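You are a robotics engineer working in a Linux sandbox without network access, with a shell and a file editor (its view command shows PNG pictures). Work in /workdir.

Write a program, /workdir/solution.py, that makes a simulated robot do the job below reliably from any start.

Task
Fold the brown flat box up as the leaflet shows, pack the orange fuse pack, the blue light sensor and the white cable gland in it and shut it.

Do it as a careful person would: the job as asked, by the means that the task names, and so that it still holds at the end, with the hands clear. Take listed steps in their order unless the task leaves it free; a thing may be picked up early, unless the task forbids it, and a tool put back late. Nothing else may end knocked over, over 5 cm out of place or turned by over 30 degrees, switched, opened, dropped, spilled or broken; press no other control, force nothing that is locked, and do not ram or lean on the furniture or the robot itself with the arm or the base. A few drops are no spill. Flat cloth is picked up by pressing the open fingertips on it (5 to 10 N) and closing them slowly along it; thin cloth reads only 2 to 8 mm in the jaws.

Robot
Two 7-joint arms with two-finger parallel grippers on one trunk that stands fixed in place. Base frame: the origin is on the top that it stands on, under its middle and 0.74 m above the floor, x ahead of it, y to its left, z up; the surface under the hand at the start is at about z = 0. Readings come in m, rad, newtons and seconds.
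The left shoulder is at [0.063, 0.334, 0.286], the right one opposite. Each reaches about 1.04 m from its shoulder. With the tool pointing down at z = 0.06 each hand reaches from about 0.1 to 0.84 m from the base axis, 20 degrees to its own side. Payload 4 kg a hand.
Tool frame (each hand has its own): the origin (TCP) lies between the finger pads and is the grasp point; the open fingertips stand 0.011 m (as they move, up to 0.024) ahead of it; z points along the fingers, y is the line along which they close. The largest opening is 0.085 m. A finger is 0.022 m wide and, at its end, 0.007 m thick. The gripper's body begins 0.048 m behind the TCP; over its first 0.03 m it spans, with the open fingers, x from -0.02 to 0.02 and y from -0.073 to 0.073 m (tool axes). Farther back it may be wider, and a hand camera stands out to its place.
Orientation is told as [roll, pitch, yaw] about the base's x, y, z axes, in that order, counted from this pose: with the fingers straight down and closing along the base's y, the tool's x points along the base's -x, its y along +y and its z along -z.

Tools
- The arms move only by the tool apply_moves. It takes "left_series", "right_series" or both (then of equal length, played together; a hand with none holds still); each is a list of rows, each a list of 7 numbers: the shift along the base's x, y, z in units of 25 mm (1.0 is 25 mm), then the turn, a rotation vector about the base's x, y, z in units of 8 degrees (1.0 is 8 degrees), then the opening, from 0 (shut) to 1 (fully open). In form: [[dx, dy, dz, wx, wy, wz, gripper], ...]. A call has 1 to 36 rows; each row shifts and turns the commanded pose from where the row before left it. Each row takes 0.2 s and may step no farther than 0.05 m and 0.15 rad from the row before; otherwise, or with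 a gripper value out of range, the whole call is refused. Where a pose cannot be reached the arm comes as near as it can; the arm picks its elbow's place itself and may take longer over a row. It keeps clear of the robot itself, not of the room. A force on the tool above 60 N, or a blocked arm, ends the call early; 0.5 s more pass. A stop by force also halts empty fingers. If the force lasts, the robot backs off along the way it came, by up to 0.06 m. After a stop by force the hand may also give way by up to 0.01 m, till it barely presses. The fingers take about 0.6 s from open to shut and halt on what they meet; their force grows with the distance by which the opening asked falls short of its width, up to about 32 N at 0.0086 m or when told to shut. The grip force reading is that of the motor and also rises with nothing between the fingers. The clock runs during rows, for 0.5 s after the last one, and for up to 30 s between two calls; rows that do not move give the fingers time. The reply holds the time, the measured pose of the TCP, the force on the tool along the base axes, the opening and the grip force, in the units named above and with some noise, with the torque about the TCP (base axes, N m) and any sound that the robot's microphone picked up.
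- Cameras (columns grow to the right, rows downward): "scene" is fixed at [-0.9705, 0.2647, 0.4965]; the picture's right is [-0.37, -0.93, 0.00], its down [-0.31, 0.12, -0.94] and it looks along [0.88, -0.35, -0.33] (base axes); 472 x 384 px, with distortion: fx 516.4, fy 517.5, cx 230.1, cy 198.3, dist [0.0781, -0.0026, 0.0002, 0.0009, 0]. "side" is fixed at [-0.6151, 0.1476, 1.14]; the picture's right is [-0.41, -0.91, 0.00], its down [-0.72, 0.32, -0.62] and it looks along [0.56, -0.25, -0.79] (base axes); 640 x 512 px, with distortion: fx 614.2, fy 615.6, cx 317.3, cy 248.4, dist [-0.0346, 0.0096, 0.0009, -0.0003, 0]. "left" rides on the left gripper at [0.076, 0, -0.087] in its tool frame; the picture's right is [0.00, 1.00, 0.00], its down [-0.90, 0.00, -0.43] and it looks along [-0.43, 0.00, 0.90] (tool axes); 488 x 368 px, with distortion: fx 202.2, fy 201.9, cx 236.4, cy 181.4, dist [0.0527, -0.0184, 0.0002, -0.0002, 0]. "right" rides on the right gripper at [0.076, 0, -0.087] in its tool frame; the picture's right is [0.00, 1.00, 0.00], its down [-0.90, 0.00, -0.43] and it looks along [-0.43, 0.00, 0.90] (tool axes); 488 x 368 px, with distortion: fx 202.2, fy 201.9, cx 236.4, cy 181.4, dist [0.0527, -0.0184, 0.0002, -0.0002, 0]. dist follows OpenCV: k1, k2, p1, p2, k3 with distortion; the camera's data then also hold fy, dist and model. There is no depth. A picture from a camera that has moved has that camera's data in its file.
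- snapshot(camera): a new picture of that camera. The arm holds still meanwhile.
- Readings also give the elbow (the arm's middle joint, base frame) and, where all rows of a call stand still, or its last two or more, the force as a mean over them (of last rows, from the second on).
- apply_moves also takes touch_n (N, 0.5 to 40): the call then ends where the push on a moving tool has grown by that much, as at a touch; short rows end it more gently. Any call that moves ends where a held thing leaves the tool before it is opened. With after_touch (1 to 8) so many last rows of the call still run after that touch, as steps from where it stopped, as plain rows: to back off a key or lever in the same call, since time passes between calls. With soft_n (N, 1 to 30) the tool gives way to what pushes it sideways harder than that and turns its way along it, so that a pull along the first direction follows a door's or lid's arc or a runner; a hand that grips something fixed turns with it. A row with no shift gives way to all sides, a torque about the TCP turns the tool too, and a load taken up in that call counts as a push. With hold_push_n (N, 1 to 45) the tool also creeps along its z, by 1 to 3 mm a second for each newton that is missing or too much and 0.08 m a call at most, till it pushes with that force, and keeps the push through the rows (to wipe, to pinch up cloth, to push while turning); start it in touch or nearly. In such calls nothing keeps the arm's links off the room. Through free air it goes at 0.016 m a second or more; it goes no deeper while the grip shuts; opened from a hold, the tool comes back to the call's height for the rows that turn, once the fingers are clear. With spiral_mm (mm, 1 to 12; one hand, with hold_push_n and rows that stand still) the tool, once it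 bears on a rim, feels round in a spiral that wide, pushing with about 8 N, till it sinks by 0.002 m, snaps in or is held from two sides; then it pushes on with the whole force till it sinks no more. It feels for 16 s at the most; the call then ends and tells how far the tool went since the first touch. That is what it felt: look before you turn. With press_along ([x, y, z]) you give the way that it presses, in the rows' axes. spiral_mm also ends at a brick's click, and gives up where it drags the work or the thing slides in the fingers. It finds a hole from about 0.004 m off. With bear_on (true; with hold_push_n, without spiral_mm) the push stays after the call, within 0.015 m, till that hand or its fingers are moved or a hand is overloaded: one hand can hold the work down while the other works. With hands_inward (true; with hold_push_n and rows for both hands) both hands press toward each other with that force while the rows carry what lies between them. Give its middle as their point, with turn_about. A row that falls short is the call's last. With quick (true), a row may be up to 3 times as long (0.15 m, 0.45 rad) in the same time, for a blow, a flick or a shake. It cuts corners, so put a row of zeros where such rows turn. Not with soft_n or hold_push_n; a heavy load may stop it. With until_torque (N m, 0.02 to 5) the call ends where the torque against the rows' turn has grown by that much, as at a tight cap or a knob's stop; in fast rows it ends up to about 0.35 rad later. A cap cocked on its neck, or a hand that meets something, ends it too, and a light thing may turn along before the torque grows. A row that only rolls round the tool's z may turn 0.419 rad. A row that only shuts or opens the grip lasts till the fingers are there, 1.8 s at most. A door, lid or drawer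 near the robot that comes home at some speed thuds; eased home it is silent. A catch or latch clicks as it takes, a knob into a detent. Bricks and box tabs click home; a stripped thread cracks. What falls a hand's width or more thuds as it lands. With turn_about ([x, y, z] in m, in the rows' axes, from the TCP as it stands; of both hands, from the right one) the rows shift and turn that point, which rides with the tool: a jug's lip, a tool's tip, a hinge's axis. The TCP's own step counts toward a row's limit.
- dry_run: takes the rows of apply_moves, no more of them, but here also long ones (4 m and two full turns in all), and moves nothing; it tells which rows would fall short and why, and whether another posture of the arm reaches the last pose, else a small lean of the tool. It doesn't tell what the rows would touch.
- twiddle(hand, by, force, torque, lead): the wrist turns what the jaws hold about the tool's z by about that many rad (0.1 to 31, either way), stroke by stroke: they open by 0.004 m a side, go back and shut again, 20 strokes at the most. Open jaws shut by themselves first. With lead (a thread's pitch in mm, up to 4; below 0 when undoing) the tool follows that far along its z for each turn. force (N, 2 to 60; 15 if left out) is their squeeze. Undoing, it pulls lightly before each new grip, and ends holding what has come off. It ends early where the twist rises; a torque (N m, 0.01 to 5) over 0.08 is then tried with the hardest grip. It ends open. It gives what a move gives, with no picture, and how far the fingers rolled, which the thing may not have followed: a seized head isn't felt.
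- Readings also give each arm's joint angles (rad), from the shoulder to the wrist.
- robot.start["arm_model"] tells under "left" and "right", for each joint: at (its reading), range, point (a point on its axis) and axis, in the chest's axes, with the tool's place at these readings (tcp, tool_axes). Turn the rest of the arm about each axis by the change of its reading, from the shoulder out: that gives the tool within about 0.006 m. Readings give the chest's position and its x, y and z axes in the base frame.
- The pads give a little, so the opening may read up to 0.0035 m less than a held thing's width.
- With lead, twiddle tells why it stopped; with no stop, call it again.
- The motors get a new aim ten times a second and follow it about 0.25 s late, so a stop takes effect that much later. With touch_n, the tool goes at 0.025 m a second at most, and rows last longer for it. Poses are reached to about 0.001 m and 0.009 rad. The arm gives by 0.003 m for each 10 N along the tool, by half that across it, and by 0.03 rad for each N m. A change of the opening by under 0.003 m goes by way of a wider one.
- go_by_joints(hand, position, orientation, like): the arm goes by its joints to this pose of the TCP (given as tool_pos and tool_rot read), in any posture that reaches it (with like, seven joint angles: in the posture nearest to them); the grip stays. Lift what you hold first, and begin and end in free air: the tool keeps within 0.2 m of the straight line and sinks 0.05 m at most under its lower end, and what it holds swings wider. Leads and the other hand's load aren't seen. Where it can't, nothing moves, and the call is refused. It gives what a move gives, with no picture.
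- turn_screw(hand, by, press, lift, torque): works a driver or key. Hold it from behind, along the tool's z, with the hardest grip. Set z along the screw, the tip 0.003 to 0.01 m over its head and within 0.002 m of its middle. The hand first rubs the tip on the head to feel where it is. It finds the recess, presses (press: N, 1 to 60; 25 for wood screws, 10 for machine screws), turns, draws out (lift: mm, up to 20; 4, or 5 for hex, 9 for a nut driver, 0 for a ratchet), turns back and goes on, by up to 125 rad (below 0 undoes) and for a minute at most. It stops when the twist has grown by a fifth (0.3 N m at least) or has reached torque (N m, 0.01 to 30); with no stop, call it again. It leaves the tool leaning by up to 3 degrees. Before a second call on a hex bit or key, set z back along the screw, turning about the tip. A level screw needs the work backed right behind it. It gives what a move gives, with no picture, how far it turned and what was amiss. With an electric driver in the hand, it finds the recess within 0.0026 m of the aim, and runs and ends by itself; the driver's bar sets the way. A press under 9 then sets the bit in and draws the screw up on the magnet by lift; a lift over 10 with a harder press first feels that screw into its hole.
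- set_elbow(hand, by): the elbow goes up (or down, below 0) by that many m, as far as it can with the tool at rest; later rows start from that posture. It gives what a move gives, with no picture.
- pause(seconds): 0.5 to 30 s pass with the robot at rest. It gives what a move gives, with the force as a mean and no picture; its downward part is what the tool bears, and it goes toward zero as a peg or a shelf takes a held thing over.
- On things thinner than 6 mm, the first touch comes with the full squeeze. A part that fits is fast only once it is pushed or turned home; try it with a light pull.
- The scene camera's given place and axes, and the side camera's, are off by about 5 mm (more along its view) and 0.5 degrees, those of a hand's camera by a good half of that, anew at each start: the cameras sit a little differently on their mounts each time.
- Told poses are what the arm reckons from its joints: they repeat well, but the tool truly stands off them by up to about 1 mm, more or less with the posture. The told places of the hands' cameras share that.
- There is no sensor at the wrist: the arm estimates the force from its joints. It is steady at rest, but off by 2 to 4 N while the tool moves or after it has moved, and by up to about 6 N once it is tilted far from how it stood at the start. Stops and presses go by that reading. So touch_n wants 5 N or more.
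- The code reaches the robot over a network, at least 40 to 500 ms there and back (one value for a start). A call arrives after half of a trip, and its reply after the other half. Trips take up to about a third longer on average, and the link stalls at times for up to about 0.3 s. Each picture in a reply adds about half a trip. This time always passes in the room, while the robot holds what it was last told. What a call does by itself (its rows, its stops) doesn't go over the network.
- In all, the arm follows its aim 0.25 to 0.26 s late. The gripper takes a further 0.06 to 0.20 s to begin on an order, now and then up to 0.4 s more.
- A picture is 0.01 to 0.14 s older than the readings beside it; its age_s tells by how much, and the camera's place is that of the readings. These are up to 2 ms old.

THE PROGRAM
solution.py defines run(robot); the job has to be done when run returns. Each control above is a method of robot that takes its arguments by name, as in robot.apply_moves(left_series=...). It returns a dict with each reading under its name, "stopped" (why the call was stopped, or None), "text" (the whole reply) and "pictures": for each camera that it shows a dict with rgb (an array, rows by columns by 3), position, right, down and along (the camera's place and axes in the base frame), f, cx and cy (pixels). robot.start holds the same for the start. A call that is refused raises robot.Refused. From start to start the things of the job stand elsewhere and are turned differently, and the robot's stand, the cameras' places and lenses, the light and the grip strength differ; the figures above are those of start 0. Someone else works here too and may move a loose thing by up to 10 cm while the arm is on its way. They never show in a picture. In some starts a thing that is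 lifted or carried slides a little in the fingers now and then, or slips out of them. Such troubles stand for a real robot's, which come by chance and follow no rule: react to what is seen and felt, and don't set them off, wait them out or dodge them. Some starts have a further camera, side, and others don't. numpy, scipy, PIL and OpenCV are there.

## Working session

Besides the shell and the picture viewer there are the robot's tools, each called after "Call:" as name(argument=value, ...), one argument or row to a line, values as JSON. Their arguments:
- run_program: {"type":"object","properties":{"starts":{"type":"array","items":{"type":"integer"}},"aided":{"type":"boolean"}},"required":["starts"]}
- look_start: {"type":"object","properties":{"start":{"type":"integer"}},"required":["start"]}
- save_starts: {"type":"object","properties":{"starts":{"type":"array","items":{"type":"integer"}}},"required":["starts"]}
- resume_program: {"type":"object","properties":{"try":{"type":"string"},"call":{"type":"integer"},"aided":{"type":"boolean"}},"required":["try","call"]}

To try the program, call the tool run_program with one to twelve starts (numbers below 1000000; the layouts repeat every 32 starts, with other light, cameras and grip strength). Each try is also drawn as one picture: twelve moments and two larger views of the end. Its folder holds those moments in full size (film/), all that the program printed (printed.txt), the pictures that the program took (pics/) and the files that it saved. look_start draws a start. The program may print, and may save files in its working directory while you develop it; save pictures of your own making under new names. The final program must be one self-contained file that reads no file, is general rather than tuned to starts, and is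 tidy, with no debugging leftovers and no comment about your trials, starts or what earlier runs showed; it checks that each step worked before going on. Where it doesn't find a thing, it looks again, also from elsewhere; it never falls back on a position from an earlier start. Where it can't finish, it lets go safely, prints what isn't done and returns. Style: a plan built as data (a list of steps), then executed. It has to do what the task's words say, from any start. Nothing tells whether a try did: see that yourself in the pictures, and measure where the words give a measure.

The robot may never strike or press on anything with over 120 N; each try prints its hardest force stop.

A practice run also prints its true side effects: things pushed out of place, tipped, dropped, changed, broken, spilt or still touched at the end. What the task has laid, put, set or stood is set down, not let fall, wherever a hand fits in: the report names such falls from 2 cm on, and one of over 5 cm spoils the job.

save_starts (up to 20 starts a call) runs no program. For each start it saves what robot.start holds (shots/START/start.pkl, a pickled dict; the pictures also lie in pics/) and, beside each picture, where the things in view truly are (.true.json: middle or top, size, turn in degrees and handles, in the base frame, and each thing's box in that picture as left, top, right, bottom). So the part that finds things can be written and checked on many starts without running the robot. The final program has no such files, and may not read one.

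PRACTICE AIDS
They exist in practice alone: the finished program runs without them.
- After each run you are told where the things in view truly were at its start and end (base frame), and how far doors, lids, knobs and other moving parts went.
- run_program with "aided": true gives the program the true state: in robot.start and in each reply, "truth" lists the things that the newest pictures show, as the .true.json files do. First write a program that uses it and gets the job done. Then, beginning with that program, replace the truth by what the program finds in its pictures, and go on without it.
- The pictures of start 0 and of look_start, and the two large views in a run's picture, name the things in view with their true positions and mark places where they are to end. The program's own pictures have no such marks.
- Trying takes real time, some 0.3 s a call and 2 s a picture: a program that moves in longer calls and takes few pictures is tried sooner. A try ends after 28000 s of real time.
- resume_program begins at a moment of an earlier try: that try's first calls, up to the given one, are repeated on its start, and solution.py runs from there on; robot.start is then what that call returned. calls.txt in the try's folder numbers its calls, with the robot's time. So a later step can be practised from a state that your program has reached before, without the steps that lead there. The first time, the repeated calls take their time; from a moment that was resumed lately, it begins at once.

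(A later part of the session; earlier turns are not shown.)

Call:
run_program(
  starts=[1,2,16,8,5,21,22,4,13,19],
  aided=true,
)

```text
start 1: the program ran to its end; ended at 812 s after 411 calls; force stops 0; side effects: none; picture: runs/063_start1/film.png
truly, at the start (base frame, m): brown flat box middle [0.217, -0.406, 0.002], turned 42.0 degrees; orange fuse pack middle [0.401, -0.614, 0.009], turned 144.0 degrees; brown flat box inside top [0.216, -0.404, 0.003], turned 42.0 degrees; blue light sensor middle [0.43, -0.51, 0.009], turned -157.0 degrees; white cable gland middle [0.586, -0.514, 0.01], turned -26.0 degrees; leaflet middle [0.585, -0.146, 0.133], turned -40.0 degrees; brown flat box right front ear middle [0.38, -0.404, 0.002], turned to -0.0 degrees (shut 90.0, open 0.0); brown flat box inner wall middle [0.327, -0.528, 0.002], turned to -0.0 degrees (shut 90.0, open 0.0); brown flat box wall top middle [0.308, -0.507, 0.002], turned to -0.0 degrees (shut 90.0, open 0.0); brown flat box front wall middle [0.289, -0.486, 0.002], turned to -0.0 degrees (shut 90.0, open 0.0); brown flat box right lid wing middle [0.159, -0.173, 0.002], turned to 0.0 degrees (shut 90.0, open 0.0); brown flat box right back ear middle [0.237, -0.245, 0.002], turned to 0.0 degrees (shut 90.0, open 0.0); brown flat box right side middle [0.308, -0.324, 0.002], turned to 0.0 degrees (shut 90.0, open 0.0); brown flat box left front ear middle [0.198, -0.567, 0.002], turned to -0.0 degrees (shut 90.0, open 0.0); brown flat box left side middle [0.126, -0.487, 0.002], turned to -0.0 degrees (shut 90.0, open 0.0); brown flat box back wall middle [0.146, -0.326, 0.002], turned to -0.0 degrees (shut 90.0, open 0.0)
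truly, at the end (base frame, m): brown flat box middle [0.371, -0.383, 0.002], turned 8.0 degrees; orange fuse pack middle [0.332, -0.393, 0.012], turned -173.0 degrees; brown flat box inside top [0.371, -0.382, 0.003], turned 8.0 degrees; blue light sensor middle [0.408, -0.383, 0.012], turned -172.0 degrees; white cable gland middle [0.37, -0.348, 0.013], turned -81.0 degrees; brown flat box wall top middle [0.382, -0.461, 0.053], turned to 87.3 degrees (shut 90.0, open 0.0); brown flat box front wall middle [0.383, -0.464, 0.027], turned to 89.4 degrees (shut 90.0, open 0.0); brown flat box inner wall middle [0.382, -0.457, 0.028], turned to 91.8 degrees (shut 90.0, open 0.0); brown flat box lid middle [0.37, -0.377, 0.05], turned to 93.9 degrees (shut 90.0, open 0.0); brown flat box lid flap middle [0.381, -0.453, 0.026], turned to 85.9 degrees (shut 90.0, open 0.0); brown flat box back wall middle [0.359, -0.302, 0.027], turned to 88.1 degrees (shut 90.0, open 0.0); brown flat box right front ear middle [0.449, -0.451, 0.027], turned to 89.6 degrees (shut 90.0, open 0.0); brown flat box left front ear middle [0.316, -0.471, 0.027], turned to 89.6 degrees (shut 90.0, open 0.0); brown flat box right back ear middle [0.427, -0.296, 0.027], turned to 89.5 degrees (shut 90.0, open 0.0); brown flat box left back ear middle [0.293, -0.315, 0.027], turned to 89.5 degrees (shut 90.0, open 0.0); brown flat box right lid wing middle [0.459, -0.367, 0.03], turned to 98.0 degrees (shut 90.0, open 0.0)
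truly, parts that move: brown flat box right front ear turns from 90 (shut) to 0 (open) degrees: -0 at the start, -23.5 to 148 on the way, 89.6 at the end; brown flat box inner wall turns from 90 (shut) to 0 (open) degrees: -0 at the start, -0 to 109.5 on the way, 91.8 at the end; brown flat box wall top turns from 90 (shut) to 0 (open) degrees: -0 at the start, -0 to 98 on the way, 87.3 at the end; brown flat box front wall turns from 90 (shut) to 0 (open) degrees: -0 at the start, -0.1 to 91.5 on the way, 89.4 at the end; brown flat box right lid wing turns from 90 (shut) to 0 (open) degrees: 0 at the start, 0 to 167.6 on the way, 98 at the end; brown flat box right back ear turns from 90 (shut) to 0 (open) degrees: 0 at the start, -23.8 to 146.6 on the way, 89.5 at the end; brown flat box right side turns from 90 (shut) to 0 (open) degrees: 0 at the start, 0 to 146.6 on the way, 89 at the end; brown flat box left front ear turns from 90 (shut) to 0 (open) degrees: -0 at the start, -25.2 to 146.2 on the way, 89.6 at the end
moving the orange fuse pack: the fingers are empty

start 2: the program ran to its end; ended at 1016 s after 488 calls; force stops 1, the hardest at 60 N; side effects: none; picture: runs/063_start2/film.png
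truly, at the start (base frame, m): brown flat box middle [0.296, -0.373, 0.002], turned 41.0 degrees; orange fuse pack middle [0.433, -0.719, 0.009], turned 135.0 degrees; brown flat box inside top [0.295, -0.372, 0.003], turned 41.0 degrees; blue light sensor middle [0.636, -0.531, 0.009], turned -9.0 degrees; white cable gland middle [0.514, -0.445, 0.01], turned 10.0 degrees; leaflet middle [0.411, -0.049, 0.133], turned -38.0 degrees; brown flat box inner wall middle [0.403, -0.498, 0.002], turned to -0.0 degrees (shut 90.0, open 0.0); brown flat box right lid wing middle [0.243, -0.139, 0.002], turned to 0.0 degrees (shut 90.0, open 0.0); brown flat box wall top middle [0.385, -0.477, 0.002], turned to -0.0 degrees (shut 90.0, open 0.0); brown flat box right back ear middle [0.319, -0.213, 0.002], turned to 0.0 degrees (shut 90.0, open 0.0); brown flat box front wall middle [0.366, -0.455, 0.002], turned to -0.0 degrees (shut 90.0, open 0.0); brown flat box right front ear middle [0.459, -0.376, 0.002], turned to -0.0 degrees (shut 90.0, open 0.0); brown flat box left front ear middle [0.273, -0.534, 0.002], turned to -0.0 degrees (shut 90.0, open 0.0); brown flat box right side middle [0.389, -0.294, 0.002], turned to 0.0 degrees (shut 90.0, open 0.0); brown flat box lid middle [0.16, -0.214, 0.002], turned to 0.0 degrees (shut 90.0, open 0.0); brown flat box back wall middle [0.226, -0.292, 0.002], turned to -0.0 degrees (shut 90.0, open 0.0)
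truly, at the end (base frame, m): brown flat box middle [0.415, -0.364, 0.002], turned 36.0 degrees; orange fuse pack middle [0.382, -0.39, 0.012], turned -144.0 degrees; brown flat box inside top [0.414, -0.362, 0.003], turned 36.0 degrees; blue light sensor middle [0.456, -0.338, 0.012], turned 36.0 degrees; white cable gland middle [0.391, -0.332, 0.013], turned -54.0 degrees; brown flat box wall top middle [0.461, -0.427, 0.053], turned to 89.9 degrees (shut 90.0, open 0.0); brown flat box front wall middle [0.463, -0.43, 0.027], turned to 89.4 degrees (shut 90.0, open 0.0); brown flat box lid middle [0.411, -0.358, 0.049], turned to 94.6 degrees (shut 90.0, open 0.0); brown flat box inner wall middle [0.459, -0.424, 0.027], turned to 89.3 degrees (shut 90.0, open 0.0); brown flat box lid flap middle [0.456, -0.42, 0.025], turned to 85.1 degrees (shut 90.0, open 0.0); brown flat box back wall middle [0.366, -0.297, 0.027], turned to 87.8 degrees (shut 90.0, open 0.0); brown flat box left front ear middle [0.406, -0.467, 0.027], turned to 89.6 degrees (shut 90.0, open 0.0); brown flat box right front ear middle [0.515, -0.387, 0.027], turned to 89.6 degrees (shut 90.0, open 0.0); brown flat box right back ear middle [0.423, -0.26, 0.027], turned to 89.5 degrees (shut 90.0, open 0.0); brown flat box left back ear middle [0.313, -0.341, 0.027], turned to 89.7 degrees (shut 90.0, open 0.0); brown flat box right lid wing middle [0.484, -0.308, 0.03], turned to 98.8 degrees (shut 90.0, open 0.0)
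truly, parts that move: brown flat box inner wall turns from 90 (shut) to 0 (open) degrees: -0 at the start, -0 to 101.8 on the way, 89.3 at the end; brown flat box right lid wing turns from 90 (shut) to 0 (open) degrees: 0 at the start, 0 to 168.7 on the way, 98.8 at the end; brown flat box wall top turns from 90 (shut) to 0 (open) degrees: -0 at the start, -0 to 98.4 on the way, 89.9 at the end; brown flat box right back ear turns from 90 (shut) to 0 (open) degrees: 0 at the start, -25.7 to 148.2 on the way, 89.5 at the end; brown flat box front wall turns from 90 (shut) to 0 (open) degrees: -0 at the start, -0.1 to 90.8 on the way, 89.4 at the end; brown flat box right front ear turns from 90 (shut) to 0 (open) degrees: -0 at the start, -25.4 to 150.5 on the way, 89.6 at the end; brown flat box left front ear turns from 90 (shut) to 0 (open) degrees: -0 at the start, -39.9 to 144.9 on the way, 89.6 at the end; brown flat box right side turns from 90 (shut) to 0 (open) degrees: 0 at the start, 0 to 147.3 on the way, 89.4 at the end
roll the inner wall in and lock its tabs: the inner wall jams
roll the inner wall in and lock its tabs: not yet as it should be
roll the inner wall in and lock its tabs: stopped in row 15 (left hand): the force on the tool passed its limit at 60 N (the readings are from after the stop); the commanded pose is now the measured one
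roll the inner wall in and lock its tabs: not yet as it should be
roll the inner wall in and lock its tabs: not yet as it should be

start 16: the program ran to its end; ended at 821 s after 390 calls; force stops 0; side effects: none; picture: runs/063_start16/film.png
truly, at the start (base frame, m): brown flat box middle [0.358, -0.433, 0.002], turned 69.0 degrees; orange fuse pack middle [0.629, -0.543, 0.009], turned 68.0 degrees; brown flat box inside top [0.357, -0.432, 0.003], turned 69.0 degrees; blue light sensor middle [0.627, -0.412, 0.009], turned 5.0 degrees; white cable gland middle [0.465, -0.587, 0.01], turned -41.0 degrees; leaflet middle [0.494, -0.124, 0.133], turned -36.0 degrees; brown flat box front wall middle [0.459, -0.471, 0.002], turned to -0.0 degrees (shut 90.0, open 0.0); brown flat box left front ear middle [0.415, -0.585, 0.002], turned to -0.0 degrees (shut 90.0, open 0.0); brown flat box wall top middle [0.486, -0.481, 0.002], turned to 0.0 degrees (shut 90.0, open 0.0); brown flat box inner wall middle [0.512, -0.491, 0.002], turned to 0.0 degrees (shut 90.0, open 0.0); brown flat box left side middle [0.315, -0.547, 0.002], turned to 0.0 degrees (shut 90.0, open 0.0); brown flat box right front ear middle [0.502, -0.357, 0.002], turned to -0.0 degrees (shut 90.0, open 0.0); brown flat box right side middle [0.402, -0.318, 0.002], turned to 0.0 degrees (shut 90.0, open 0.0); brown flat box back wall middle [0.258, -0.394, 0.002], turned to -0.0 degrees (shut 90.0, open 0.0); brown flat box left back ear middle [0.215, -0.508, 0.002], turned to 0.0 degrees (shut 90.0, open 0.0); brown flat box right back ear middle [0.302, -0.28, 0.002], turned to 0.0 degrees (shut 90.0, open 0.0)
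truly, at the end (base frame, m): brown flat box middle [0.369, -0.383, 0.002], turned 39.0 degrees; orange fuse pack middle [0.336, -0.415, 0.012], turned 39.0 degrees; brown flat box inside top [0.368, -0.381, 0.003], turned 39.0 degrees; blue light sensor middle [0.411, -0.356, 0.012], turned 39.0 degrees; white cable gland middle [0.346, -0.356, 0.013], turned 127.0 degrees; brown flat box wall top middle [0.418, -0.444, 0.053], turned to 85.1 degrees (shut 90.0, open 0.0); brown flat box front wall middle [0.421, -0.447, 0.027], turned to 89.5 degrees (shut 90.0, open 0.0); brown flat box lid middle [0.365, -0.378, 0.049], turned to 94.2 degrees (shut 90.0, open 0.0); brown flat box inner wall middle [0.416, -0.441, 0.028], turned to 94.1 degrees (shut 90.0, open 0.0); brown flat box back wall middle [0.318, -0.319, 0.027], turned to 88.2 degrees (shut 90.0, open 0.0); brown flat box lid flap middle [0.413, -0.438, 0.025], turned to 85.6 degrees (shut 90.0, open 0.0); brown flat box left front ear middle [0.366, -0.486, 0.027], turned to 89.6 degrees (shut 90.0, open 0.0); brown flat box right front ear middle [0.471, -0.402, 0.027], turned to 89.6 degrees (shut 90.0, open 0.0); brown flat box left back ear middle [0.267, -0.364, 0.027], turned to 89.5 degrees (shut 90.0, open 0.0); brown flat box right back ear middle [0.373, -0.279, 0.027], turned to 89.5 degrees (shut 90.0, open 0.0); brown flat box left lid wing middle [0.297, -0.436, 0.03], turned to 96.8 degrees (shut 90.0, open 0.0)
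truly, parts that move: brown flat box front wall turns from 90 (shut) to 0 (open) degrees: -0 at the start, -0.1 to 90.7 on the way, 89.5 at the end; brown flat box left front ear turns from 90 (shut) to 0 (open) degrees: -0 at the start, -40.3 to 146.1 on the way, 89.6 at the end; brown flat box wall top turns from 90 (shut) to 0 (open) degrees: 0 at the start, 0 to 98.1 on the way, 85.1 at the end; brown flat box inner wall turns from 90 (shut) to 0 (open) degrees: 0 at the start, 0 to 109.3 on the way, 94.1 at the end; brown flat box left side turns from 90 (shut) to 0 (open) degrees: 0 at the start, 0 to 151.9 on the way, 89 at the end; brown flat box right front ear turns from 90 (shut) to 0 (open) degrees: -0 at the start, -27.2 to 147.9 on the way, 89.6 at the end; brown flat box right side turns from 90 (shut) to 0 (open) degrees: 0 at the start, 0 to 147.9 on the way, 88.9 at the end; brown flat box back wall turns from 90 (shut) to 0 (open) degrees: -0 at the start, -0.2 to 90.5 on the way, 88.2 at the end

start 8: the program ran to its end; ended at 1048 s after 501 calls; force stops 0; side effects: none; picture: runs/063_start8/film.png
truly, at the start (base frame, m): brown flat box middle [0.162, -0.143, 0.002], turned -178.0 degrees; orange fuse pack middle [0.08, 0.179, 0.009], turned -92.0 degrees; brown flat box inside top [0.162, -0.145, 0.003], turned -178.0 degrees; blue light sensor middle [0.202, 0.117, 0.009], turned 72.0 degrees; brown flat box left back ear middle [0.287, -0.246, 0.002], turned to 0.0 degrees (shut 90.0, open 0.0); brown flat box left side middle [0.284, -0.14, 0.002], turned to -0.0 degrees (shut 90.0, open 0.0); brown flat box left lid wing middle [0.279, -0.352, 0.002], turned to 0.0 degrees (shut 90.0, open 0.0); brown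 flat box left front ear middle [0.281, -0.032, 0.002], turned to -0.0 degrees (shut 90.0, open 0.0); brown flat box inner wall middle [0.157, 0.022, 0.002], turned to -0.0 degrees (shut 90.0, open 0.0); brown flat box wall top middle [0.158, -0.007, 0.002], turned to -0.0 degrees (shut 90.0, open 0.0); brown flat box back wall middle [0.165, -0.25, 0.002], turned to -0.0 degrees (shut 90.0, open 0.0); brown flat box front wall middle [0.159, -0.036, 0.002], turned to -0.0 degrees (shut 90.0, open 0.0)
truly, at the end (base frame, m): brown flat box middle [0.049, 0.153, 0.002], turned -103.0 degrees; orange fuse pack middle [0.057, 0.197, 0.012], turned -103.0 degrees; brown flat box inside top [0.051, 0.153, 0.003], turned -103.0 degrees; blue light sensor middle [0.041, 0.119, 0.012], turned 77.0 degrees; brown flat box wall top middle [-0.027, 0.171, 0.053], turned to 85.3 degrees (shut 90.0, open 0.0); brown flat box front wall middle [-0.03, 0.171, 0.027], turned to 89.5 degrees (shut 90.0, open 0.0); brown flat box inner wall middle [-0.023, 0.17, 0.028], turned to 93.8 degrees (shut 90.0, open 0.0); brown flat box lid flap middle [-0.019, 0.169, 0.029], turned to 86.4 degrees (shut 90.0, open 0.0); brown flat box lid middle [0.056, 0.152, 0.051], turned to 93.4 degrees (shut 90.0, open 0.0); brown flat box back wall middle [0.13, 0.135, 0.027], turned to 87.6 degrees (shut 90.0, open 0.0); brown flat box right front ear middle [-0.042, 0.105, 0.027], turned to 89.6 degrees (shut 90.0, open 0.0); brown flat box left front ear middle [-0.012, 0.236, 0.027], turned to 89.6 degrees (shut 90.0, open 0.0); brown flat box left back ear middle [0.141, 0.202, 0.027], turned to 89.4 degrees (shut 90.0, open 0.0); brown flat box right lid wing middle [0.034, 0.066, 0.032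], turned to 99.7 degrees (shut 90.0, open 0.0); brown flat box left lid wing middle [0.073, 0.239, 0.032], turned to 98.8 degrees (shut 90.0, open 0.0); brown flat box right side middle [0.028, 0.059, 0.027], turned to 89.6 degrees (shut 90.0, open 0.0)
truly, parts that move: brown flat box left back ear turns from 90 (shut) to 0 (open) degrees: 0 at the start, -43.5 to 154.9 on the way, 89.4 at the end; brown flat box left side turns from 90 (shut) to 0 (open) degrees: -0 at the start, -0 to 152.8 on the way, 89.1 at the end; brown flat box left lid wing turns from 90 (shut) to 0 (open) degrees: 0 at the start, 0 to 168.9 on the way, 98.8 at the end; brown flat box left front ear turns from 90 (shut) to 0 (open) degrees: -0 at the start, -43.2 to 147 on the way, 89.6 at the end; brown flat box inner wall turns from 90 (shut) to 0 (open) degrees: -0 at the start, -0 to 109.7 on the way, 93.8 at the end; brown flat box wall top turns from 90 (shut) to 0 (open) degrees: -0 at the start, -0 to 97.6 on the way, 85.3 at the end; brown flat box back wall turns from 90 (shut) to 0 (open) degrees: -0 at the start, -0.6 to 90.5 on the way, 87.6 at the end; brown flat box front wall turns from 90 (shut) to 0 (open) degrees: -0 at the start, -0.1 to 91 on the way, 89.5 at the end

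start 5: the program ran to its end; ended at 1549 s after 631 calls; force stops 0; side effects: none; picture: runs/063_start5/film.png
truly, at the start (base frame, m): brown flat box middle [0.01, 0.155, 0.002], turned 8.0 degrees; orange fuse pack middle [0.175, -0.063, 0.009], turned -150.0 degrees; brown flat box inside top [0.01, 0.156, 0.003], turned 8.0 degrees; blue light sensor middle [0.013, -0.137, 0.009], turned -140.0 degrees; white cable gland middle [0.098, -0.168, 0.01], turned -98.0 degrees; leaflet middle [0.328, 0.309, 0.133], turned -89.0 degrees; brown flat box right front ear middle [0.146, 0.065, 0.002], turned to -0.0 degrees (shut 90.0, open 0.0); brown flat box right side middle [0.131, 0.171, 0.002], turned to 0.0 degrees (shut 90.0, open 0.0); brown flat box right back ear middle [0.116, 0.277, 0.002], turned to 0.0 degrees (shut 90.0, open 0.0)
truly, at the end (base frame, m): brown flat box middle [0.306, -0.3, 0.002], turned 9.0 degrees; orange fuse pack middle [0.271, -0.312, 0.012], turned -170.0 degrees; brown flat box inside top [0.306, -0.299, 0.003], turned 9.0 degrees; blue light sensor middle [0.344, -0.301, 0.012], turned -171.0 degrees; white cable gland middle [0.3, -0.255, 0.013], turned -82.0 degrees; brown flat box wall top middle [0.319, -0.378, 0.053], turned to 86.2 degrees (shut 90.0, open 0.0); brown flat box front wall middle [0.319, -0.381, 0.027], turned to 89.4 degrees (shut 90.0, open 0.0); brown flat box inner wall middle [0.318, -0.374, 0.028], turned to 92.9 degrees (shut 90.0, open 0.0); brown flat box lid middle [0.305, -0.294, 0.05], turned to 93.5 degrees (shut 90.0, open 0.0); brown flat box lid flap middle [0.318, -0.37, 0.026], turned to 86.4 degrees (shut 90.0, open 0.0); brown flat box back wall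 middle [0.293, -0.219, 0.027], turned to 88.6 degrees (shut 90.0, open 0.0); brown flat box left front ear middle [0.252, -0.389, 0.027], turned to 89.6 degrees (shut 90.0, open 0.0); brown flat box right back ear middle [0.361, -0.212, 0.027], turned to 90.2 degrees (shut 90.0, open 0.0); brown flat box left back ear middle [0.226, -0.234, 0.027], turned to 89.5 degrees (shut 90.0, open 0.0); brown flat box right lid wing middle [0.393, -0.282, 0.03], turned to 99.9 degrees (shut 90.0, open 0.0); brown flat box left lid wing middle [0.218, -0.311, 0.03], turned to 99.4 degrees (shut 90.0, open 0.0)
truly, parts that move: brown flat box right front ear turns from 90 (shut) to 0 (open) degrees: -0 at the start, -53.3 to 153.8 on the way, 89.6 at the end; brown flat box right side turns from 90 (shut) to 0 (open) degrees: 0 at the start, 0 to 155.5 on the way, 89.6 at the end; brown flat box right back ear turns from 90 (shut) to 0 (open) degrees: 0 at the start, -53.6 to 153.8 on the way, 90.2 at the end; brown flat box inner wall turns from 90 (shut) to 0 (open) degrees: -0 at the start, -0 to 109.2 on the way, 92.9 at the end; brown flat box wall top turns from 90 (shut) to 0 (open) degrees: -0 at the start, -0 to 98.3 on the way, 86.2 at the end; brown flat box front wall turns from 90 (shut) to 0 (open) degrees: -0 at the start, -0.1 to 90.7 on the way, 89.4 at the end; brown flat box back wall turns from 90 (shut) to 0 (open) degrees: -0 at the start, -0.3 to 90.5 on the way, 88.6 at the end; brown flat box left side turns from 90 (shut) to 0 (open) degrees: 0 at the start, 0 to 151.5 on the way, 89.1 at the end
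moving the orange fuse pack: the fingers are empty
fold the sides up: the hands do not reach the work
fold the sides up: not yet as it should be
roll the inner wall in and lock its tabs: the inner wall jams
roll the inner wall in and lock its tabs: not yet as it should be
roll the inner wall in and lock its tabs: not yet as it should be

start 21: the program ran to its end; ended at 783 s after 387 calls; force stops 0; side effects: none; picture: runs/063_start21/film.png
truly, at the start (base frame, m): brown flat box middle [0.184, -0.015, 0.002], turned -177.0 degrees; orange fuse pack middle [0.264, 0.251, 0.009], turned -97.0 degrees; brown flat box inside top [0.184, -0.017, 0.003], turned -177.0 degrees; blue light sensor middle [0.311, 0.338, 0.009], turned -70.0 degrees; white cable gland middle [0.159, 0.192, 0.01], turned 142.0 degrees; brown flat box left side middle [0.306, -0.008, 0.002], turned to 0.0 degrees (shut 90.0, open 0.0); brown flat box left front ear middle [0.299, 0.1, 0.002], turned to -0.0 degrees (shut 90.0, open 0.0); brown flat box left back ear middle [0.312, -0.114, 0.002], turned to 0.0 degrees (shut 90.0, open 0.0); brown flat box front wall middle [0.177, 0.092, 0.002], turned to -0.0 degrees (shut 90.0, open 0.0); brown flat box wall top middle [0.176, 0.121, 0.002], turned to -0.0 degrees (shut 90.0, open 0.0); brown flat box inner wall middle [0.174, 0.149, 0.002], turned to -0.0 degrees (shut 90.0, open 0.0); brown flat box back wall middle [0.19, -0.122, 0.002], turned to -0.0 degrees (shut 90.0, open 0.0); brown flat box left lid wing middle [0.308, -0.22, 0.002], turned to 0.0 degrees (shut 90.0, open 0.0)
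truly, at the end (base frame, m): brown flat box middle [0.313, -0.016, 0.002], turned -175.0 degrees; orange fuse pack middle [0.264, 0.251, 0.009], turned -97.0 degrees; brown flat box inside top [0.313, -0.017, 0.003], turned -175.0 degrees; blue light sensor middle [0.311, 0.338, 0.009], turned -70.0 degrees; white cable gland middle [0.216, 0.434, 0.01], turned 136.0 degrees; brown flat box right back ear middle [0.233, -0.101, 0.038], turned to 89.3 degrees (shut 90.0, open 0.0); brown flat box right side middle [0.203, -0.024, 0.023], turned to 57.0 degrees (shut 90.0, open 0.0); brown flat box right front ear middle [0.221, 0.052, 0.039], turned to 96.4 degrees (shut 90.0, open 0.0); brown flat box back wall middle [0.321, -0.123, 0.002], turned to 0.0 degrees (shut 90.0, open 0.0); brown flat box inner wall middle [0.305, 0.086, 0.082], turned to -15.2 degrees (shut 90.0, open 0.0); brown flat box wall top middle [0.305, 0.079, 0.054], turned to 15.4 degrees (shut 90.0, open 0.0); brown flat box front wall middle [0.306, 0.072, 0.026], turned to 74.7 degrees (shut 90.0, open 0.0); brown flat box left back ear middle [0.405, -0.09, 0.038], turned to 84.4 degrees (shut 90.0, open 0.0); brown flat box left side middle [0.423, -0.007, 0.023], turned to 56.8 degrees (shut 90.0, open 0.0); brown flat box right lid wing middle [0.218, -0.236, 0.002], turned to 0.1 degrees (shut 90.0, open 0.0); brown flat box left front ear middle [0.393, 0.066, 0.039], turned to 96.0 degrees (shut 90.0, open 0.0)
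truly, parts that move: brown flat box left side turns from 90 (shut) to 0 (open) degrees: 0 at the start, 0 to 150 on the way, 56.8 at the end; brown flat box left front ear turns from 90 (shut) to 0 (open) degrees: -0 at the start, -33.4 to 161.1 on the way, 96 at the end; brown flat box left back ear turns from 90 (shut) to 0 (open) degrees: 0 at the start, -33.8 to 146.8 on the way, 84.4 at the end; brown flat box front wall turns from 90 (shut) to 0 (open) degrees: -0 at the start, -0.3 to 129.2 on the way, 74.7 at the end; brown flat box wall top turns from 90 (shut) to 0 (open) degrees: -0 at the start, -0.1 to 40.1 on the way, 15.4 at the end; brown flat box inner wall turns from 90 (shut) to 0 (open) degrees: -0 at the start, -37.9 to 20.1 on the way, -15.2 at the end; brown flat box back wall turns from 90 (shut) to 0 (open) degrees: -0 at the start, -0.1 to 0.2 on the way, 0 at the end; brown flat box left lid wing turns from 90 (shut) to 0 (open) degrees: 0 at the start, 0 to 0.1 on the way, 0 at the end
crease the front wall: not yet as it should be
crease the front wall: not yet as it should be
crease the front wall: not yet as it should be
crease the front wall: not yet as it should be
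crease the front wall: not yet as it should be
GAVE UP at crease the front wall

start 22: the program ran to its end; ended at 1088 s after 480 calls; force stops 0; side effects: none; picture: runs/063_start22/film.png
truly, at the start (base frame, m): brown flat box middle [0.212, -0.179, 0.002], turned -179.0 degrees; orange fuse pack middle [0.196, 0.08, 0.009], turned -15.0 degrees; brown flat box inside top [0.212, -0.181, 0.003], turned -179.0 degrees; blue light sensor middle [0.245, 0.247, 0.009], turned -128.0 degrees; white cable gland middle [0.145, 0.188, 0.01], turned 135.0 degrees; brown flat box left side middle [0.334, -0.178, 0.002], turned to 0.0 degrees (shut 90.0, open 0.0); brown flat box left back ear middle [0.335, -0.284, 0.002], turned to 0.0 degrees (shut 90.0, open 0.0); brown flat box left front ear middle [0.333, -0.07, 0.002], turned to -0.0 degrees (shut 90.0, open 0.0); brown flat box left lid wing middle [0.326, -0.39, 0.002], turned to 0.0 degrees (shut 90.0, open 0.0); brown flat box front wall middle [0.211, -0.072, 0.002], turned to -0.0 degrees (shut 90.0, open 0.0); brown flat box back wall middle [0.213, -0.286, 0.002], turned to -0.0 degrees (shut 90.0, open 0.0); brown flat box wall top middle [0.21, -0.043, 0.002], turned to -0.0 degrees (shut 90.0, open 0.0); brown flat box inner wall middle [0.21, -0.015, 0.002], turned to -0.0 degrees (shut 90.0, open 0.0); brown flat box lid middle [0.215, -0.388, 0.002], turned to 0.0 degrees (shut 90.0, open 0.0); brown flat box right side middle [0.09, -0.181, 0.002], turned to 0.0 degrees (shut 90.0, open 0.0)
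truly, at the end (base frame, m): brown flat box middle [0.092, 0.148, 0.002], turned -102.0 degrees; orange fuse pack middle [0.095, 0.187, 0.012], turned -101.0 degrees; blue light sensor middle [0.082, 0.116, 0.012], turned 78.0 degrees; white cable gland middle [0.135, 0.137, 0.013], turned 168.0 degrees; brown flat box wall top middle [0.015, 0.163, 0.053], turned to 89.2 degrees (shut 90.0, open 0.0); brown flat box front wall middle [0.012, 0.164, 0.027], turned to 89.4 degrees (shut 90.0, open 0.0); brown flat box inner wall middle [0.019, 0.163, 0.028], turned to 90.0 degrees (shut 90.0, open 0.0); brown flat box lid flap middle [0.023, 0.162, 0.027], turned to 85.7 degrees (shut 90.0, open 0.0); brown flat box lid middle [0.099, 0.146, 0.05], turned to 94.1 degrees (shut 90.0, open 0.0); brown flat box back wall middle [0.173, 0.131, 0.027], turned to 87.7 degrees (shut 90.0, open 0.0); brown flat box right front ear middle [0.001, 0.097, 0.027], turned to 89.6 degrees (shut 90.0, open 0.0); brown flat box left front ear middle [0.029, 0.229, 0.027], turned to 89.6 degrees (shut 90.0, open 0.0); brown flat box right back ear middle [0.155, 0.065, 0.027], turned to 89.5 degrees (shut 90.0, open 0.0); brown flat box left back ear middle [0.182, 0.198, 0.027], turned to 89.5 degrees (shut 90.0, open 0.0); brown flat box right lid wing middle [0.078, 0.06, 0.031], turned to 98.9 degrees (shut 90.0, open 0.0); brown flat box left lid wing middle [0.114, 0.234, 0.031], turned to 99.0 degrees (shut 90.0, open 0.0)
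truly, parts that move: brown flat box left side turns from 90 (shut) to 0 (open) degrees: 0 at the start, 0 to 151.7 on the way, 89.3 at the end; brown flat box left back ear turns from 90 (shut) to 0 (open) degrees: 0 at the start, -40.1 to 156.1 on the way, 89.5 at the end; brown flat box left front ear turns from 90 (shut) to 0 (open) degrees: -0 at the start, -39.7 to 149.3 on the way, 89.6 at the end; brown flat box left lid wing turns from 90 (shut) to 0 (open) degrees: 0 at the start, -0.1 to 168.5 on the way, 99 at the end; brown flat box front wall turns from 90 (shut) to 0 (open) degrees: -0 at the start, -0 to 90.6 on the way, 89.4 at the end; brown flat box back wall turns from 90 (shut) to 0 (open) degrees: -0 at the start, -0.5 to 90.5 on the way, 87.7 at the end; brown flat box wall top turns from 90 (shut) to 0 (open) degrees: -0 at the start, -0 to 98.1 on the way, 89.2 at the end; brown flat box inner wall turns from 90 (shut) to 0 (open) degrees: -0 at the start, -0 to 109.8 on the way, 90 at the end
roll the inner wall in and lock its tabs: not yet as it should be

start 4: the program ran to its end; ended at 942 s after 435 calls; force stops 0; side effects: none; picture: runs/063_start4/film.png
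truly, at the start (base frame, m): brown flat box middle [0.288, -0.399, 0.002], turned 79.0 degrees; orange fuse pack middle [0.414, -0.663, 0.009], turned 160.0 degrees; brown flat box inside top [0.287, -0.399, 0.003], turned 79.0 degrees; blue light sensor middle [0.535, -0.418, 0.009], turned 75.0 degrees; white cable gland middle [0.476, -0.554, 0.01], turned 7.0 degrees; leaflet middle [0.49, -0.08, 0.133], turned -62.0 degrees; brown flat box left front ear middle [0.37, -0.54, 0.002], turned to -0.0 degrees (shut 90.0, open 0.0); brown flat box wall top middle [0.422, -0.426, 0.002], turned to -0.0 degrees (shut 90.0, open 0.0); brown flat box front wall middle [0.394, -0.42, 0.002], turned to -0.0 degrees (shut 90.0, open 0.0); brown flat box inner wall middle [0.45, -0.432, 0.002], turned to -0.0 degrees (shut 90.0, open 0.0); brown flat box left side middle [0.264, -0.519, 0.002], turned to 0.0 degrees (shut 90.0, open 0.0); brown flat box right front ear middle [0.418, -0.301, 0.002], turned to -0.0 degrees (shut 90.0, open 0.0); brown flat box right side middle [0.312, -0.279, 0.002], turned to 0.0 degrees (shut 90.0, open 0.0); brown flat box left back ear middle [0.16, -0.498, 0.002], turned to 0.0 degrees (shut 90.0, open 0.0); brown flat box back wall middle [0.183, -0.378, 0.002], turned to -0.0 degrees (shut 90.0, open 0.0); brown flat box right back ear middle [0.208, -0.258, 0.002], turned to 0.0 degrees (shut 90.0, open 0.0)
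truly, at the end (base frame, m): brown flat box middle [0.367, -0.384, 0.002], turned 38.0 degrees; orange fuse pack middle [0.337, -0.415, 0.012], turned 39.0 degrees; brown flat box inside top [0.366, -0.382, 0.003], turned 38.0 degrees; blue light sensor middle [0.406, -0.357, 0.012], turned 38.0 degrees; white cable gland middle [0.338, -0.347, 0.013], turned -51.0 degrees; brown flat box wall top middle [0.416, -0.445, 0.053], turned to 88.9 degrees (shut 90.0, open 0.0); brown flat box front wall middle [0.418, -0.448, 0.027], turned to 89.4 degrees (shut 90.0, open 0.0); brown flat box lid middle [0.364, -0.379, 0.049], turned to 93.8 degrees (shut 90.0, open 0.0); brown flat box inner wall middle [0.414, -0.442, 0.028], turned to 90.3 degrees (shut 90.0, open 0.0); brown flat box lid flap middle [0.411, -0.439, 0.025], turned to 86.1 degrees (shut 90.0, open 0.0); brown flat box back wall middle [0.316, -0.319, 0.027], turned to 88.7 degrees (shut 90.0, open 0.0); brown flat box right front ear middle [0.469, -0.403, 0.027], turned to 89.6 degrees (shut 90.0, open 0.0); brown flat box left front ear middle [0.363, -0.487, 0.027], turned to 89.6 degrees (shut 90.0, open 0.0); brown flat box right back ear middle [0.372, -0.28, 0.027], turned to 89.5 degrees (shut 90.0, open 0.0); brown flat box left back ear middle [0.265, -0.364, 0.027], turned to 89.5 degrees (shut 90.0, open 0.0); brown flat box right lid wing middle [0.435, -0.325, 0.03], turned to 96.8 degrees (shut 90.0, open 0.0)
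truly, parts that move: brown flat box left front ear turns from 90 (shut) to 0 (open) degrees: -0 at the start, -49 to 146 on the way, 89.6 at the end; brown flat box wall top turns from 90 (shut) to 0 (open) degrees: -0 at the start, -0 to 98.1 on the way, 88.9 at the end; brown flat box front wall turns from 90 (shut) to 0 (open) degrees: -0 at the start, -0.1 to 90.5 on the way, 89.4 at the end; brown flat box inner wall turns from 90 (shut) to 0 (open) degrees: -0 at the start, -0 to 109 on the way, 90.3 at the end; brown flat box left side turns from 90 (shut) to 0 (open) degrees: 0 at the start, 0 to 154.4 on the way, 89.3 at the end; brown flat box right front ear turns from 90 (shut) to 0 (open) degrees: -0 at the start, -34.2 to 152.5 on the way, 89.6 at the end; brown flat box right side turns from 90 (shut) to 0 (open) degrees: 0 at the start, -0.1 to 150.1 on the way, 89.3 at the end; brown flat box left back ear turns from 90 (shut) to 0 (open) degrees: 0 at the start, -49.3 to 156.1 on the way, 89.5 at the end
moving the blue light sensor: stopped in row 14 (right hand): the held thing left the tool; the commanded pose is now the measured one
fold the lid's wings: not yet as it should be

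start 13: the program ran to its end; ended at 985 s after 434 calls; force stops 0; side effects: none; picture: runs/063_start13/film.png
truly, at the start (base frame, m): brown flat box middle [0.191, -0.212, 0.002], turned 44.0 degrees; orange fuse pack middle [0.329, -0.494, 0.009], turned 84.0 degrees; brown flat box inside top [0.19, -0.211, 0.003], turned 44.0 degrees; blue light sensor middle [0.245, -0.525, 0.009], turned -26.0 degrees; white cable gland middle [0.421, -0.393, 0.01], turned -33.0 degrees; leaflet middle [0.285, 0.082, 0.133], turned -38.0 degrees; brown flat box inner wall middle [0.305, -0.33, 0.002], turned to -0.0 degrees (shut 90.0, open 0.0); brown flat box right front ear middle [0.353, -0.205, 0.002], turned to -0.0 degrees (shut 90.0, open 0.0); brown flat box wall top middle [0.285, -0.31, 0.002], turned to -0.0 degrees (shut 90.0, open 0.0); brown flat box right side middle [0.279, -0.127, 0.002], turned to 0.0 degrees (shut 90.0, open 0.0); brown flat box front wall middle [0.265, -0.289, 0.002], turned to -0.0 degrees (shut 90.0, open 0.0); brown flat box left front ear middle [0.178, -0.374, 0.002], turned to -0.0 degrees (shut 90.0, open 0.0)
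truly, at the end (base frame, m): brown flat box middle [0.422, -0.475, 0.002], turned -26.0 degrees; orange fuse pack middle [0.384, -0.461, 0.012], turned 154.0 degrees; brown flat box inside top [0.423, -0.474, 0.003], turned -26.0 degrees; blue light sensor middle [0.465, -0.499, 0.012], turned -26.0 degrees; white cable gland middle [0.44, -0.44, 0.013], turned -116.0 degrees; brown flat box wall top middle [0.388, -0.546, 0.053], turned to 88.8 degrees (shut 90.0, open 0.0); brown flat box front wall middle [0.386, -0.549, 0.027], turned to 89.4 degrees (shut 90.0, open 0.0); brown flat box inner wall middle [0.389, -0.542, 0.028], turned to 90.4 degrees (shut 90.0, open 0.0); brown flat box lid flap middle [0.391, -0.538, 0.03], turned to 86.7 degrees (shut 90.0, open 0.0); brown flat box lid middle [0.425, -0.469, 0.052], turned to 93.0 degrees (shut 90.0, open 0.0); brown flat box back wall middle [0.458, -0.401, 0.027], turned to 87.6 degrees (shut 90.0, open 0.0); brown flat box right front ear middle [0.448, -0.575, 0.027], turned to 89.6 degrees (shut 90.0, open 0.0); brown flat box left front ear middle [0.327, -0.516, 0.027], turned to 89.6 degrees (shut 90.0, open 0.0); brown flat box left back ear middle [0.395, -0.375, 0.027], turned to 89.5 degrees (shut 90.0, open 0.0); brown flat box right back ear middle [0.517, -0.434, 0.027], turned to 89.4 degrees (shut 90.0, open 0.0); brown flat box left lid wing middle [0.343, -0.433, 0.032], turned to 98.6 degrees (shut 90.0, open 0.0)
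truly, parts that move: brown flat box inner wall turns from 90 (shut) to 0 (open) degrees: -0 at the start, -0 to 109.3 on the way, 90.4 at the end; brown flat box right front ear turns from 90 (shut) to 0 (open) degrees: -0 at the start, -27 to 149.8 on the way, 89.6 at the end; brown flat box wall top turns from 90 (shut) to 0 (open) degrees: -0 at the start, -0 to 97.8 on the way, 88.8 at the end; brown flat box right side turns from 90 (shut) to 0 (open) degrees: 0 at the start, 0 to 147.8 on the way, 89.5 at the end; brown flat box front wall turns from 90 (shut) to 0 (open) degrees: -0 at the start, -0.1 to 90.6 on the way, 89.4 at the end; brown flat box left front ear turns from 90 (shut) to 0 (open) degrees: -0 at the start, -40.8 to 149.6 on the way, 89.6 at the end; brown flat box back wall turns from 90 (shut) to 0 (open) degrees: -0 at the start, -0.2 to 90.5 on the way, 87.6 at the end; brown flat box left side turns from 90 (shut) to 0 (open) degrees: 0 at the start, 0 to 152 on the way, 89.2 at the end

start 19: the program ran to its end; ended at 981 s after 464 calls; force stops 0; side effects: none; picture: runs/063_start19/film.png
truly, at the start (base frame, m): brown flat box middle [0.252, -0.28, 0.002], turned 43.0 degrees; orange fuse pack middle [0.384, -0.541, 0.009], turned 100.0 degrees; brown flat box inside top [0.251, -0.279, 0.003], turned 43.0 degrees; blue light sensor middle [0.531, -0.35, 0.009], turned 116.0 degrees; white cable gland middle [0.501, -0.448, 0.01], turned -22.0 degrees; leaflet middle [0.354, 0.036, 0.133], turned -26.0 degrees; brown flat box inner wall middle [0.364, -0.401, 0.002], turned to -0.0 degrees (shut 90.0, open 0.0); brown flat box wall top middle [0.344, -0.38, 0.002], turned to -0.0 degrees (shut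 90.0, open 0.0); brown flat box front wall middle [0.325, -0.359, 0.002], turned to -0.0 degrees (shut 90.0, open 0.0); brown flat box left front ear middle [0.236, -0.442, 0.002], turned to -0.0 degrees (shut 90.0, open 0.0); brown flat box right front ear middle [0.414, -0.276, 0.002], turned to -0.0 degrees (shut 90.0, open 0.0); brown flat box right side middle [0.341, -0.197, 0.002], turned to 0.0 degrees (shut 90.0, open 0.0); brown flat box right back ear middle [0.268, -0.119, 0.002], turned to 0.0 degrees (shut 90.0, open 0.0); brown flat box left side middle [0.162, -0.363, 0.002], turned to 0.0 degrees (shut 90.0, open 0.0); brown flat box right lid wing middle [0.189, -0.048, 0.002], turned to 0.0 degrees (shut 90.0, open 0.0)
truly, at the end (base frame, m): brown flat box middle [0.42, -0.373, 0.002], turned 33.0 degrees; orange fuse pack middle [0.383, -0.402, 0.012], turned 33.0 degrees; brown flat box inside top [0.419, -0.372, 0.003], turned 33.0 degrees; white cable gland middle [0.395, -0.344, 0.013], turned -58.0 degrees; brown flat box wall top middle [0.463, -0.439, 0.053], turned to 88.0 degrees (shut 90.0, open 0.0); brown flat box front wall middle [0.465, -0.442, 0.027], turned to 89.4 degrees (shut 90.0, open 0.0); brown flat box inner wall middle [0.461, -0.436, 0.028], turned to 91.2 degrees (shut 90.0, open 0.0); brown flat box lid middle [0.417, -0.368, 0.05], turned to 93.7 degrees (shut 90.0, open 0.0); brown flat box lid flap middle [0.459, -0.433, 0.026], turned to 86.2 degrees (shut 90.0, open 0.0); brown flat box back wall middle [0.375, -0.305, 0.027], turned to 88.5 degrees (shut 90.0, open 0.0); brown flat box left front ear middle [0.406, -0.476, 0.027], turned to 89.6 degrees (shut 90.0, open 0.0); brown flat box right front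 ear middle [0.519, -0.402, 0.027], turned to 89.6 degrees (shut 90.0, open 0.0); brown flat box right back ear middle [0.434, -0.271, 0.027], turned to 89.5 degrees (shut 90.0, open 0.0); brown flat box left back ear middle [0.32, -0.345, 0.027], turned to 89.5 degrees (shut 90.0, open 0.0); brown flat box right lid wing middle [0.493, -0.321, 0.03], turned to 97.0 degrees (shut 90.0, open 0.0); brown flat box left lid wing middle [0.345, -0.418, 0.03], turned to 103.2 degrees (shut 90.0, open 0.0)
truly, parts that move: brown flat box inner wall turns from 90 (shut) to 0 (open) degrees: -0 at the start, -0 to 110.2 on the way, 91.2 at the end; brown flat box wall top turns from 90 (shut) to 0 (open) degrees: -0 at the start, -0 to 98.1 on the way, 88 at the end; brown flat box front wall turns from 90 (shut) to 0 (open) degrees: -0 at the start, -0.1 to 91.1 on the way, 89.4 at the end; brown flat box left front ear turns from 90 (shut) to 0 (open) degrees: -0 at the start, -37.6 to 145.9 on the way, 89.6 at the end; brown flat box right front ear turns from 90 (shut) to 0 (open) degrees: -0 at the start, -25.5 to 150.9 on the way, 89.6 at the end; brown flat box right side turns from 90 (shut) to 0 (open) degrees: 0 at the start, 0 to 147.3 on the way, 89.1 at the end; brown flat box right back ear turns from 90 (shut) to 0 (open) degrees: 0 at the start, -25.8 to 147.5 on the way, 89.5 at the end; brown flat box left side turns from 90 (shut) to 0 (open) degrees: 0 at the start, 0 to 151.2 on the way, 89.5 at the end
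moving the blue light sensor: stopped in row 14 (right hand): the held thing left the tool; the commanded pose is now the measured one
fold the lid's wings: not yet as it should be
```

```bash
cd /workdir; cat fall.txt f8.txt | cut -c1-150; ./seg 063_start21 5 42 200
```

```text
10 OK {'park': 3, 'slide': 2, 'ease': np.float64(0.33)} {'joint': 14, 'room': 24, 'arms': 27} t=798 cpu=80
11 OK {'park': 2, 'slide': 4, 'ease': np.float64(0.85)} {'joint': 27, 'room': 28, 'arms': 12} t=803 cpu=82
12 OK {'park': 2, 'slide': 3, 'ease': np.float64(0.3)} {'joint': 13, 'room': 30, 'arms': 24} t=779 cpu=69
14 OK {'park': 2, 'slide': 3, 'ease': np.float64(0.79)} {'joint': 28, 'room': 41, 'arms': 24} t=780 cpu=62
15 OK {'park': 2, 'slide': 3, 'ease': np.float64(0.41)} {'joint': 25, 'room': 27, 'arms': 24} t=794 cpu=78
17 OK {'park': 2, 'slide': 3, 'ease': np.float64(0.81)} {'joint': 23, 'room': 35, 'arms': 9} t=795 cpu=73
18 OK {'park': 1, 'slide': 2, 'ease': np.float64(0.36)} {'joint': 14, 'room': 24, 'arms': 25} t=747 cpu=55
19 OK {'park': 2, 'slide': 3, 'ease': np.float64(0.33)} {'joint': 13, 'room': 29, 'arms': 19} t=775 cpu=56
23 OK {'park': 2, 'slide': 3, 'ease': np.float64(0.75)} {'joint': 24, 'room': 40, 'arms': 24} t=779 cpu=36
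24 OK {'park': 2, 'slide': 4, 'ease': np.float64(0.86)} {'joint': 26, 'room': 29, 'arms': 24} t=806 cpu=41
25 OK {'park': 1, 'slide': 3, 'ease': np.float64(0.82)} {'joint': 26, 'room': 30, 'arms': 24} t=765 cpu=29
26 OK {'park': 0, 'slide': 2, 'ease': np.float64(0.34)} {'joint': 29, 'room': 28, 'arms': 26} t=715 cpu=32
27 OK {'park': 3, 'slide': 3, 'ease': np.float64(0.76)} {'joint': 20, 'room': 33, 'arms': 24} t=803 cpu=26
28 OK {'park': 3, 'slide': 3, 'ease': np.float64(0.94)} {'joint': 21, 'room': 20, 'arms': 22} t=829 cpu=35
29 OK {'park': 1, 'slide': 3, 'ease': np.float64(0.77)} {'joint': 24, 'room': 28, 'arms': 32} t=772 cpu=47
30 OK {'park': 2, 'slide': 3, 'ease': np.float64(0.45)} {'joint': 24, 'room': 39, 'arms': 6} t=795 cpu=32
0 OK {'park': 3, 'slide': 5, 'ease': np.float64(0.92)} {'joint': 21, 'room': 28, 'arms': 27} t=868 cpu=59
9 OK {'park': 3, 'slide': 4, 'ease': np.float64(0.32)} {'joint': 21, 'room': 46, 'arms': 19} t=826 cpu=30
13 OK {'park': 2, 'slide': 5, 'ease': np.float64(0.63)} {'joint': 12, 'room': 28, 'arms': 2} t=837 cpu=57
20 OK {'park': 2, 'slide': 4, 'ease': np.float64(0.62)} {'joint': 23, 'room': 34, 'arms': 25} t=805 cpu=46
8 OK {'park': 3, 'slide': 9, 'ease': np.float64(0.49), 'nobring': 4} {'joint': 7, 'room': 24, 'arms': 5} t=1109 cpu=199
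21 OK {'park': 1, 'slide': 4, 'ease': np.float64(0.34)} {'joint': 21, 'room': 24, 'arms': 9} t=799 cpu=57
22 OK {'park': 3, 'slide': 5, 'ease': np.float64(0.5)} {'joint': 13, 'room': 26, 'arms': 3} t=929 cpu=76
31 OK {'park': 2, 'slide': 2, 'ease': np.float64(0.48)} {'joint': 11, 'room': 26, 'arms': 12} t=809 cpu=73
== 5 crease the front wall call 164 t326 wall 554
 bring ease 0.78 box [ 270 117 -180] [('l', 4, 0.13, 'z', [-0.45, 0.0, -0.89], 'x', [0.9, 0.0, -0.5]), ('r', 4, 0.24, 'z', [0.42, 0.0, -0.91], 'x', [0.0, 1.0, 0.0])]
 #165 t331 go_by r[ 166.4 -174.4 391.4] w0 F[-0 1 -1]
 #166 t333 go_by r[269.2 -41.7 713.7] w0 F[-5 0 -0]
 #167 t336 go_by l[ 24.8 24.8 123.1] w0 F[-1 0 0]
 #168 t338 go_by r[ 23 -151.2 555.3] w0 F[-2 2 0]
 #169 t342 go_by r[ -0.3 -208.3 117.9] w0 F[-1 -0 1]
 fit True n172 sh0.80 d0.5 moved [-0 0.4 0.1] err [0.3 0.9 0.2]
 #172 t343 l[ 24.6 24.7 122.9] w0 F[-0 0 1] r[ 0.5 -208.9 118 ] w0 F[-0 -0 2]
 #173 t344 l[24.7 24.3 78.1] w0 F[ 1 -0 1]
 #174 t347 l[24.2 24.3 21.7] w0 F[-0 0 2]
 #175 t348 l[25.2 24.2 7.3] w0 F[ 1 -1 6]
 #176 t350 l[25.3 24.2 6.9] w0 F[ 1 -5 23]
 #177 t350 l[25.2 24.1 6.8] w0 F[ 2 -4 32]
 #178 t352 (lF[ 2 -4 32]) r[ 1.3 -208.6 72.8] w0 F[-1 -1 1]
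 #179 t355 (lF[ 1 -4 31]) r[ 1 -208.1 9.3] w0 F[-1 1 1]
 #180 t357 (lF[ 1 -2 30]) r[ -0.4 -199 2.7] w0 F[ -2 -10 2] Y=-110 yaw=180
 #181 t357 (lF[ 0 0 29]) r[ -0.9 -199.8 3.2] w0 F[ -2 -13 0] Y=-113
 #182 t358 (lF[ 0 2 28]) r[ -0.9 -199.4 3.6] w0 F[ -2 -14 -0]
 #183 t359 (lF[ 0 3 27]) r[ -1.3 -199 4.1] w0 F[ -1 -14 1] Y=-115
 #184 t360 (lF[-0 5 26]) r[ 1.6 -198.8 3.6] w0 F[ -2 -16 1]
 #185 t363 (lF[-0 5 26]) r[ 1.6 -186.4 36.7] w0 F[ -1 -11 6] wt=22 iw=20 Y=-117
 #186 t366 pause (lF[-0 5 25]) (rF[ -2 -11 6])
 #187 t367 (lF[-0 5 26]) r[ 4 -209 33.1] w0 F[-2 0 0] wt=8 iw=7
 #188 t369 (lF[-1 5 26]) r[ 4.5 -197.3 6.1] w0 F[ 0 -8 3] wt=10 iw=8
 #189 t377 (lF[-0 5 26]) r[ 1.9 -82 97.2] w0 F[-1 -2 1] fw=84 wt=16 iw=13 lfe=89 rfe=89
 #190 t378 (lF[-0 5 26]) r[ 1.9 -68.1 95.3] w0 F[-1 -3 2] fw=90 wt=18 lfe=91
 #191 t381 pause (lF[-0 5 26]) iw=15
 #192 t389 (lF[-1 5 26]) r[ 1.8 -75.8 69.7] w0 F[ 2 -7 29] wt=33 ls=85 lfe=101 rs=85 rfe=103
 #193 t390 (lF[-0 6 26]) r[ 1.1 -79.5 66.7] w0 F[ 1 -10 39] wt=38 iw=8
 #194 t392 pause (lF[-1 6 26]) (rF[ 2 -10 40]) wt=40 iw=6 lfe=104 rfe=107
 #195 t395 (lF[-3 12 24]) r[ -0.2 -67.1 62.5] w0 F[ 2 -25 45] fw=109 wt=31 iw=-19 ls=66 lfe=156 rs=66 rfe=156 Y=-119 yaw=178
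 #196 t401 pause (lF[-2 9 24]) (rF[ -2 -13 13]) fw=129 wt=5 iw=-38 ls=34 lfe=151 rs=34 rfe=151
 #197 t404 (lF[-1 8 24]) r[ 5.4 -144.7 118.7] w0 F[-0 -1 1] fw=72 wt=18 iw=-15 ls=61 lfe=93 rs=61 rfe=93
 #198 t406 l[23.8 20.7 11.7] w0 F[-0 -0 -1] Y=-113
 #199 t407 l[ 23.7 20.7 122.8] w0 F[-0 -0 0]
 hinges {'fw': (72, 71.3), 'wt': (2, 17.6)} lead 4823
 hinges {'fw': (72, 71.3), 'wt': (2, 17.6)} lead 6405
 fit True n115 sh0.59 d0.9 moved [-0.9 -5.2 -2.1] err [-0.7 -0.3 0.1]
 bring ease 1.00 box [273 112 178] [('l', 76, 0.02, 'z', [0.0, 0.0, -1.0], 'x', [-0.5, -0.9, 0.0])]
 #202 t410 go_by r[-134.1 -171.3 164.2] w0 F[-1 1 -1]
 #203 t412 go_by l[ -8.2 -131.3 239.2] w0 F[-1 -0 0]
```

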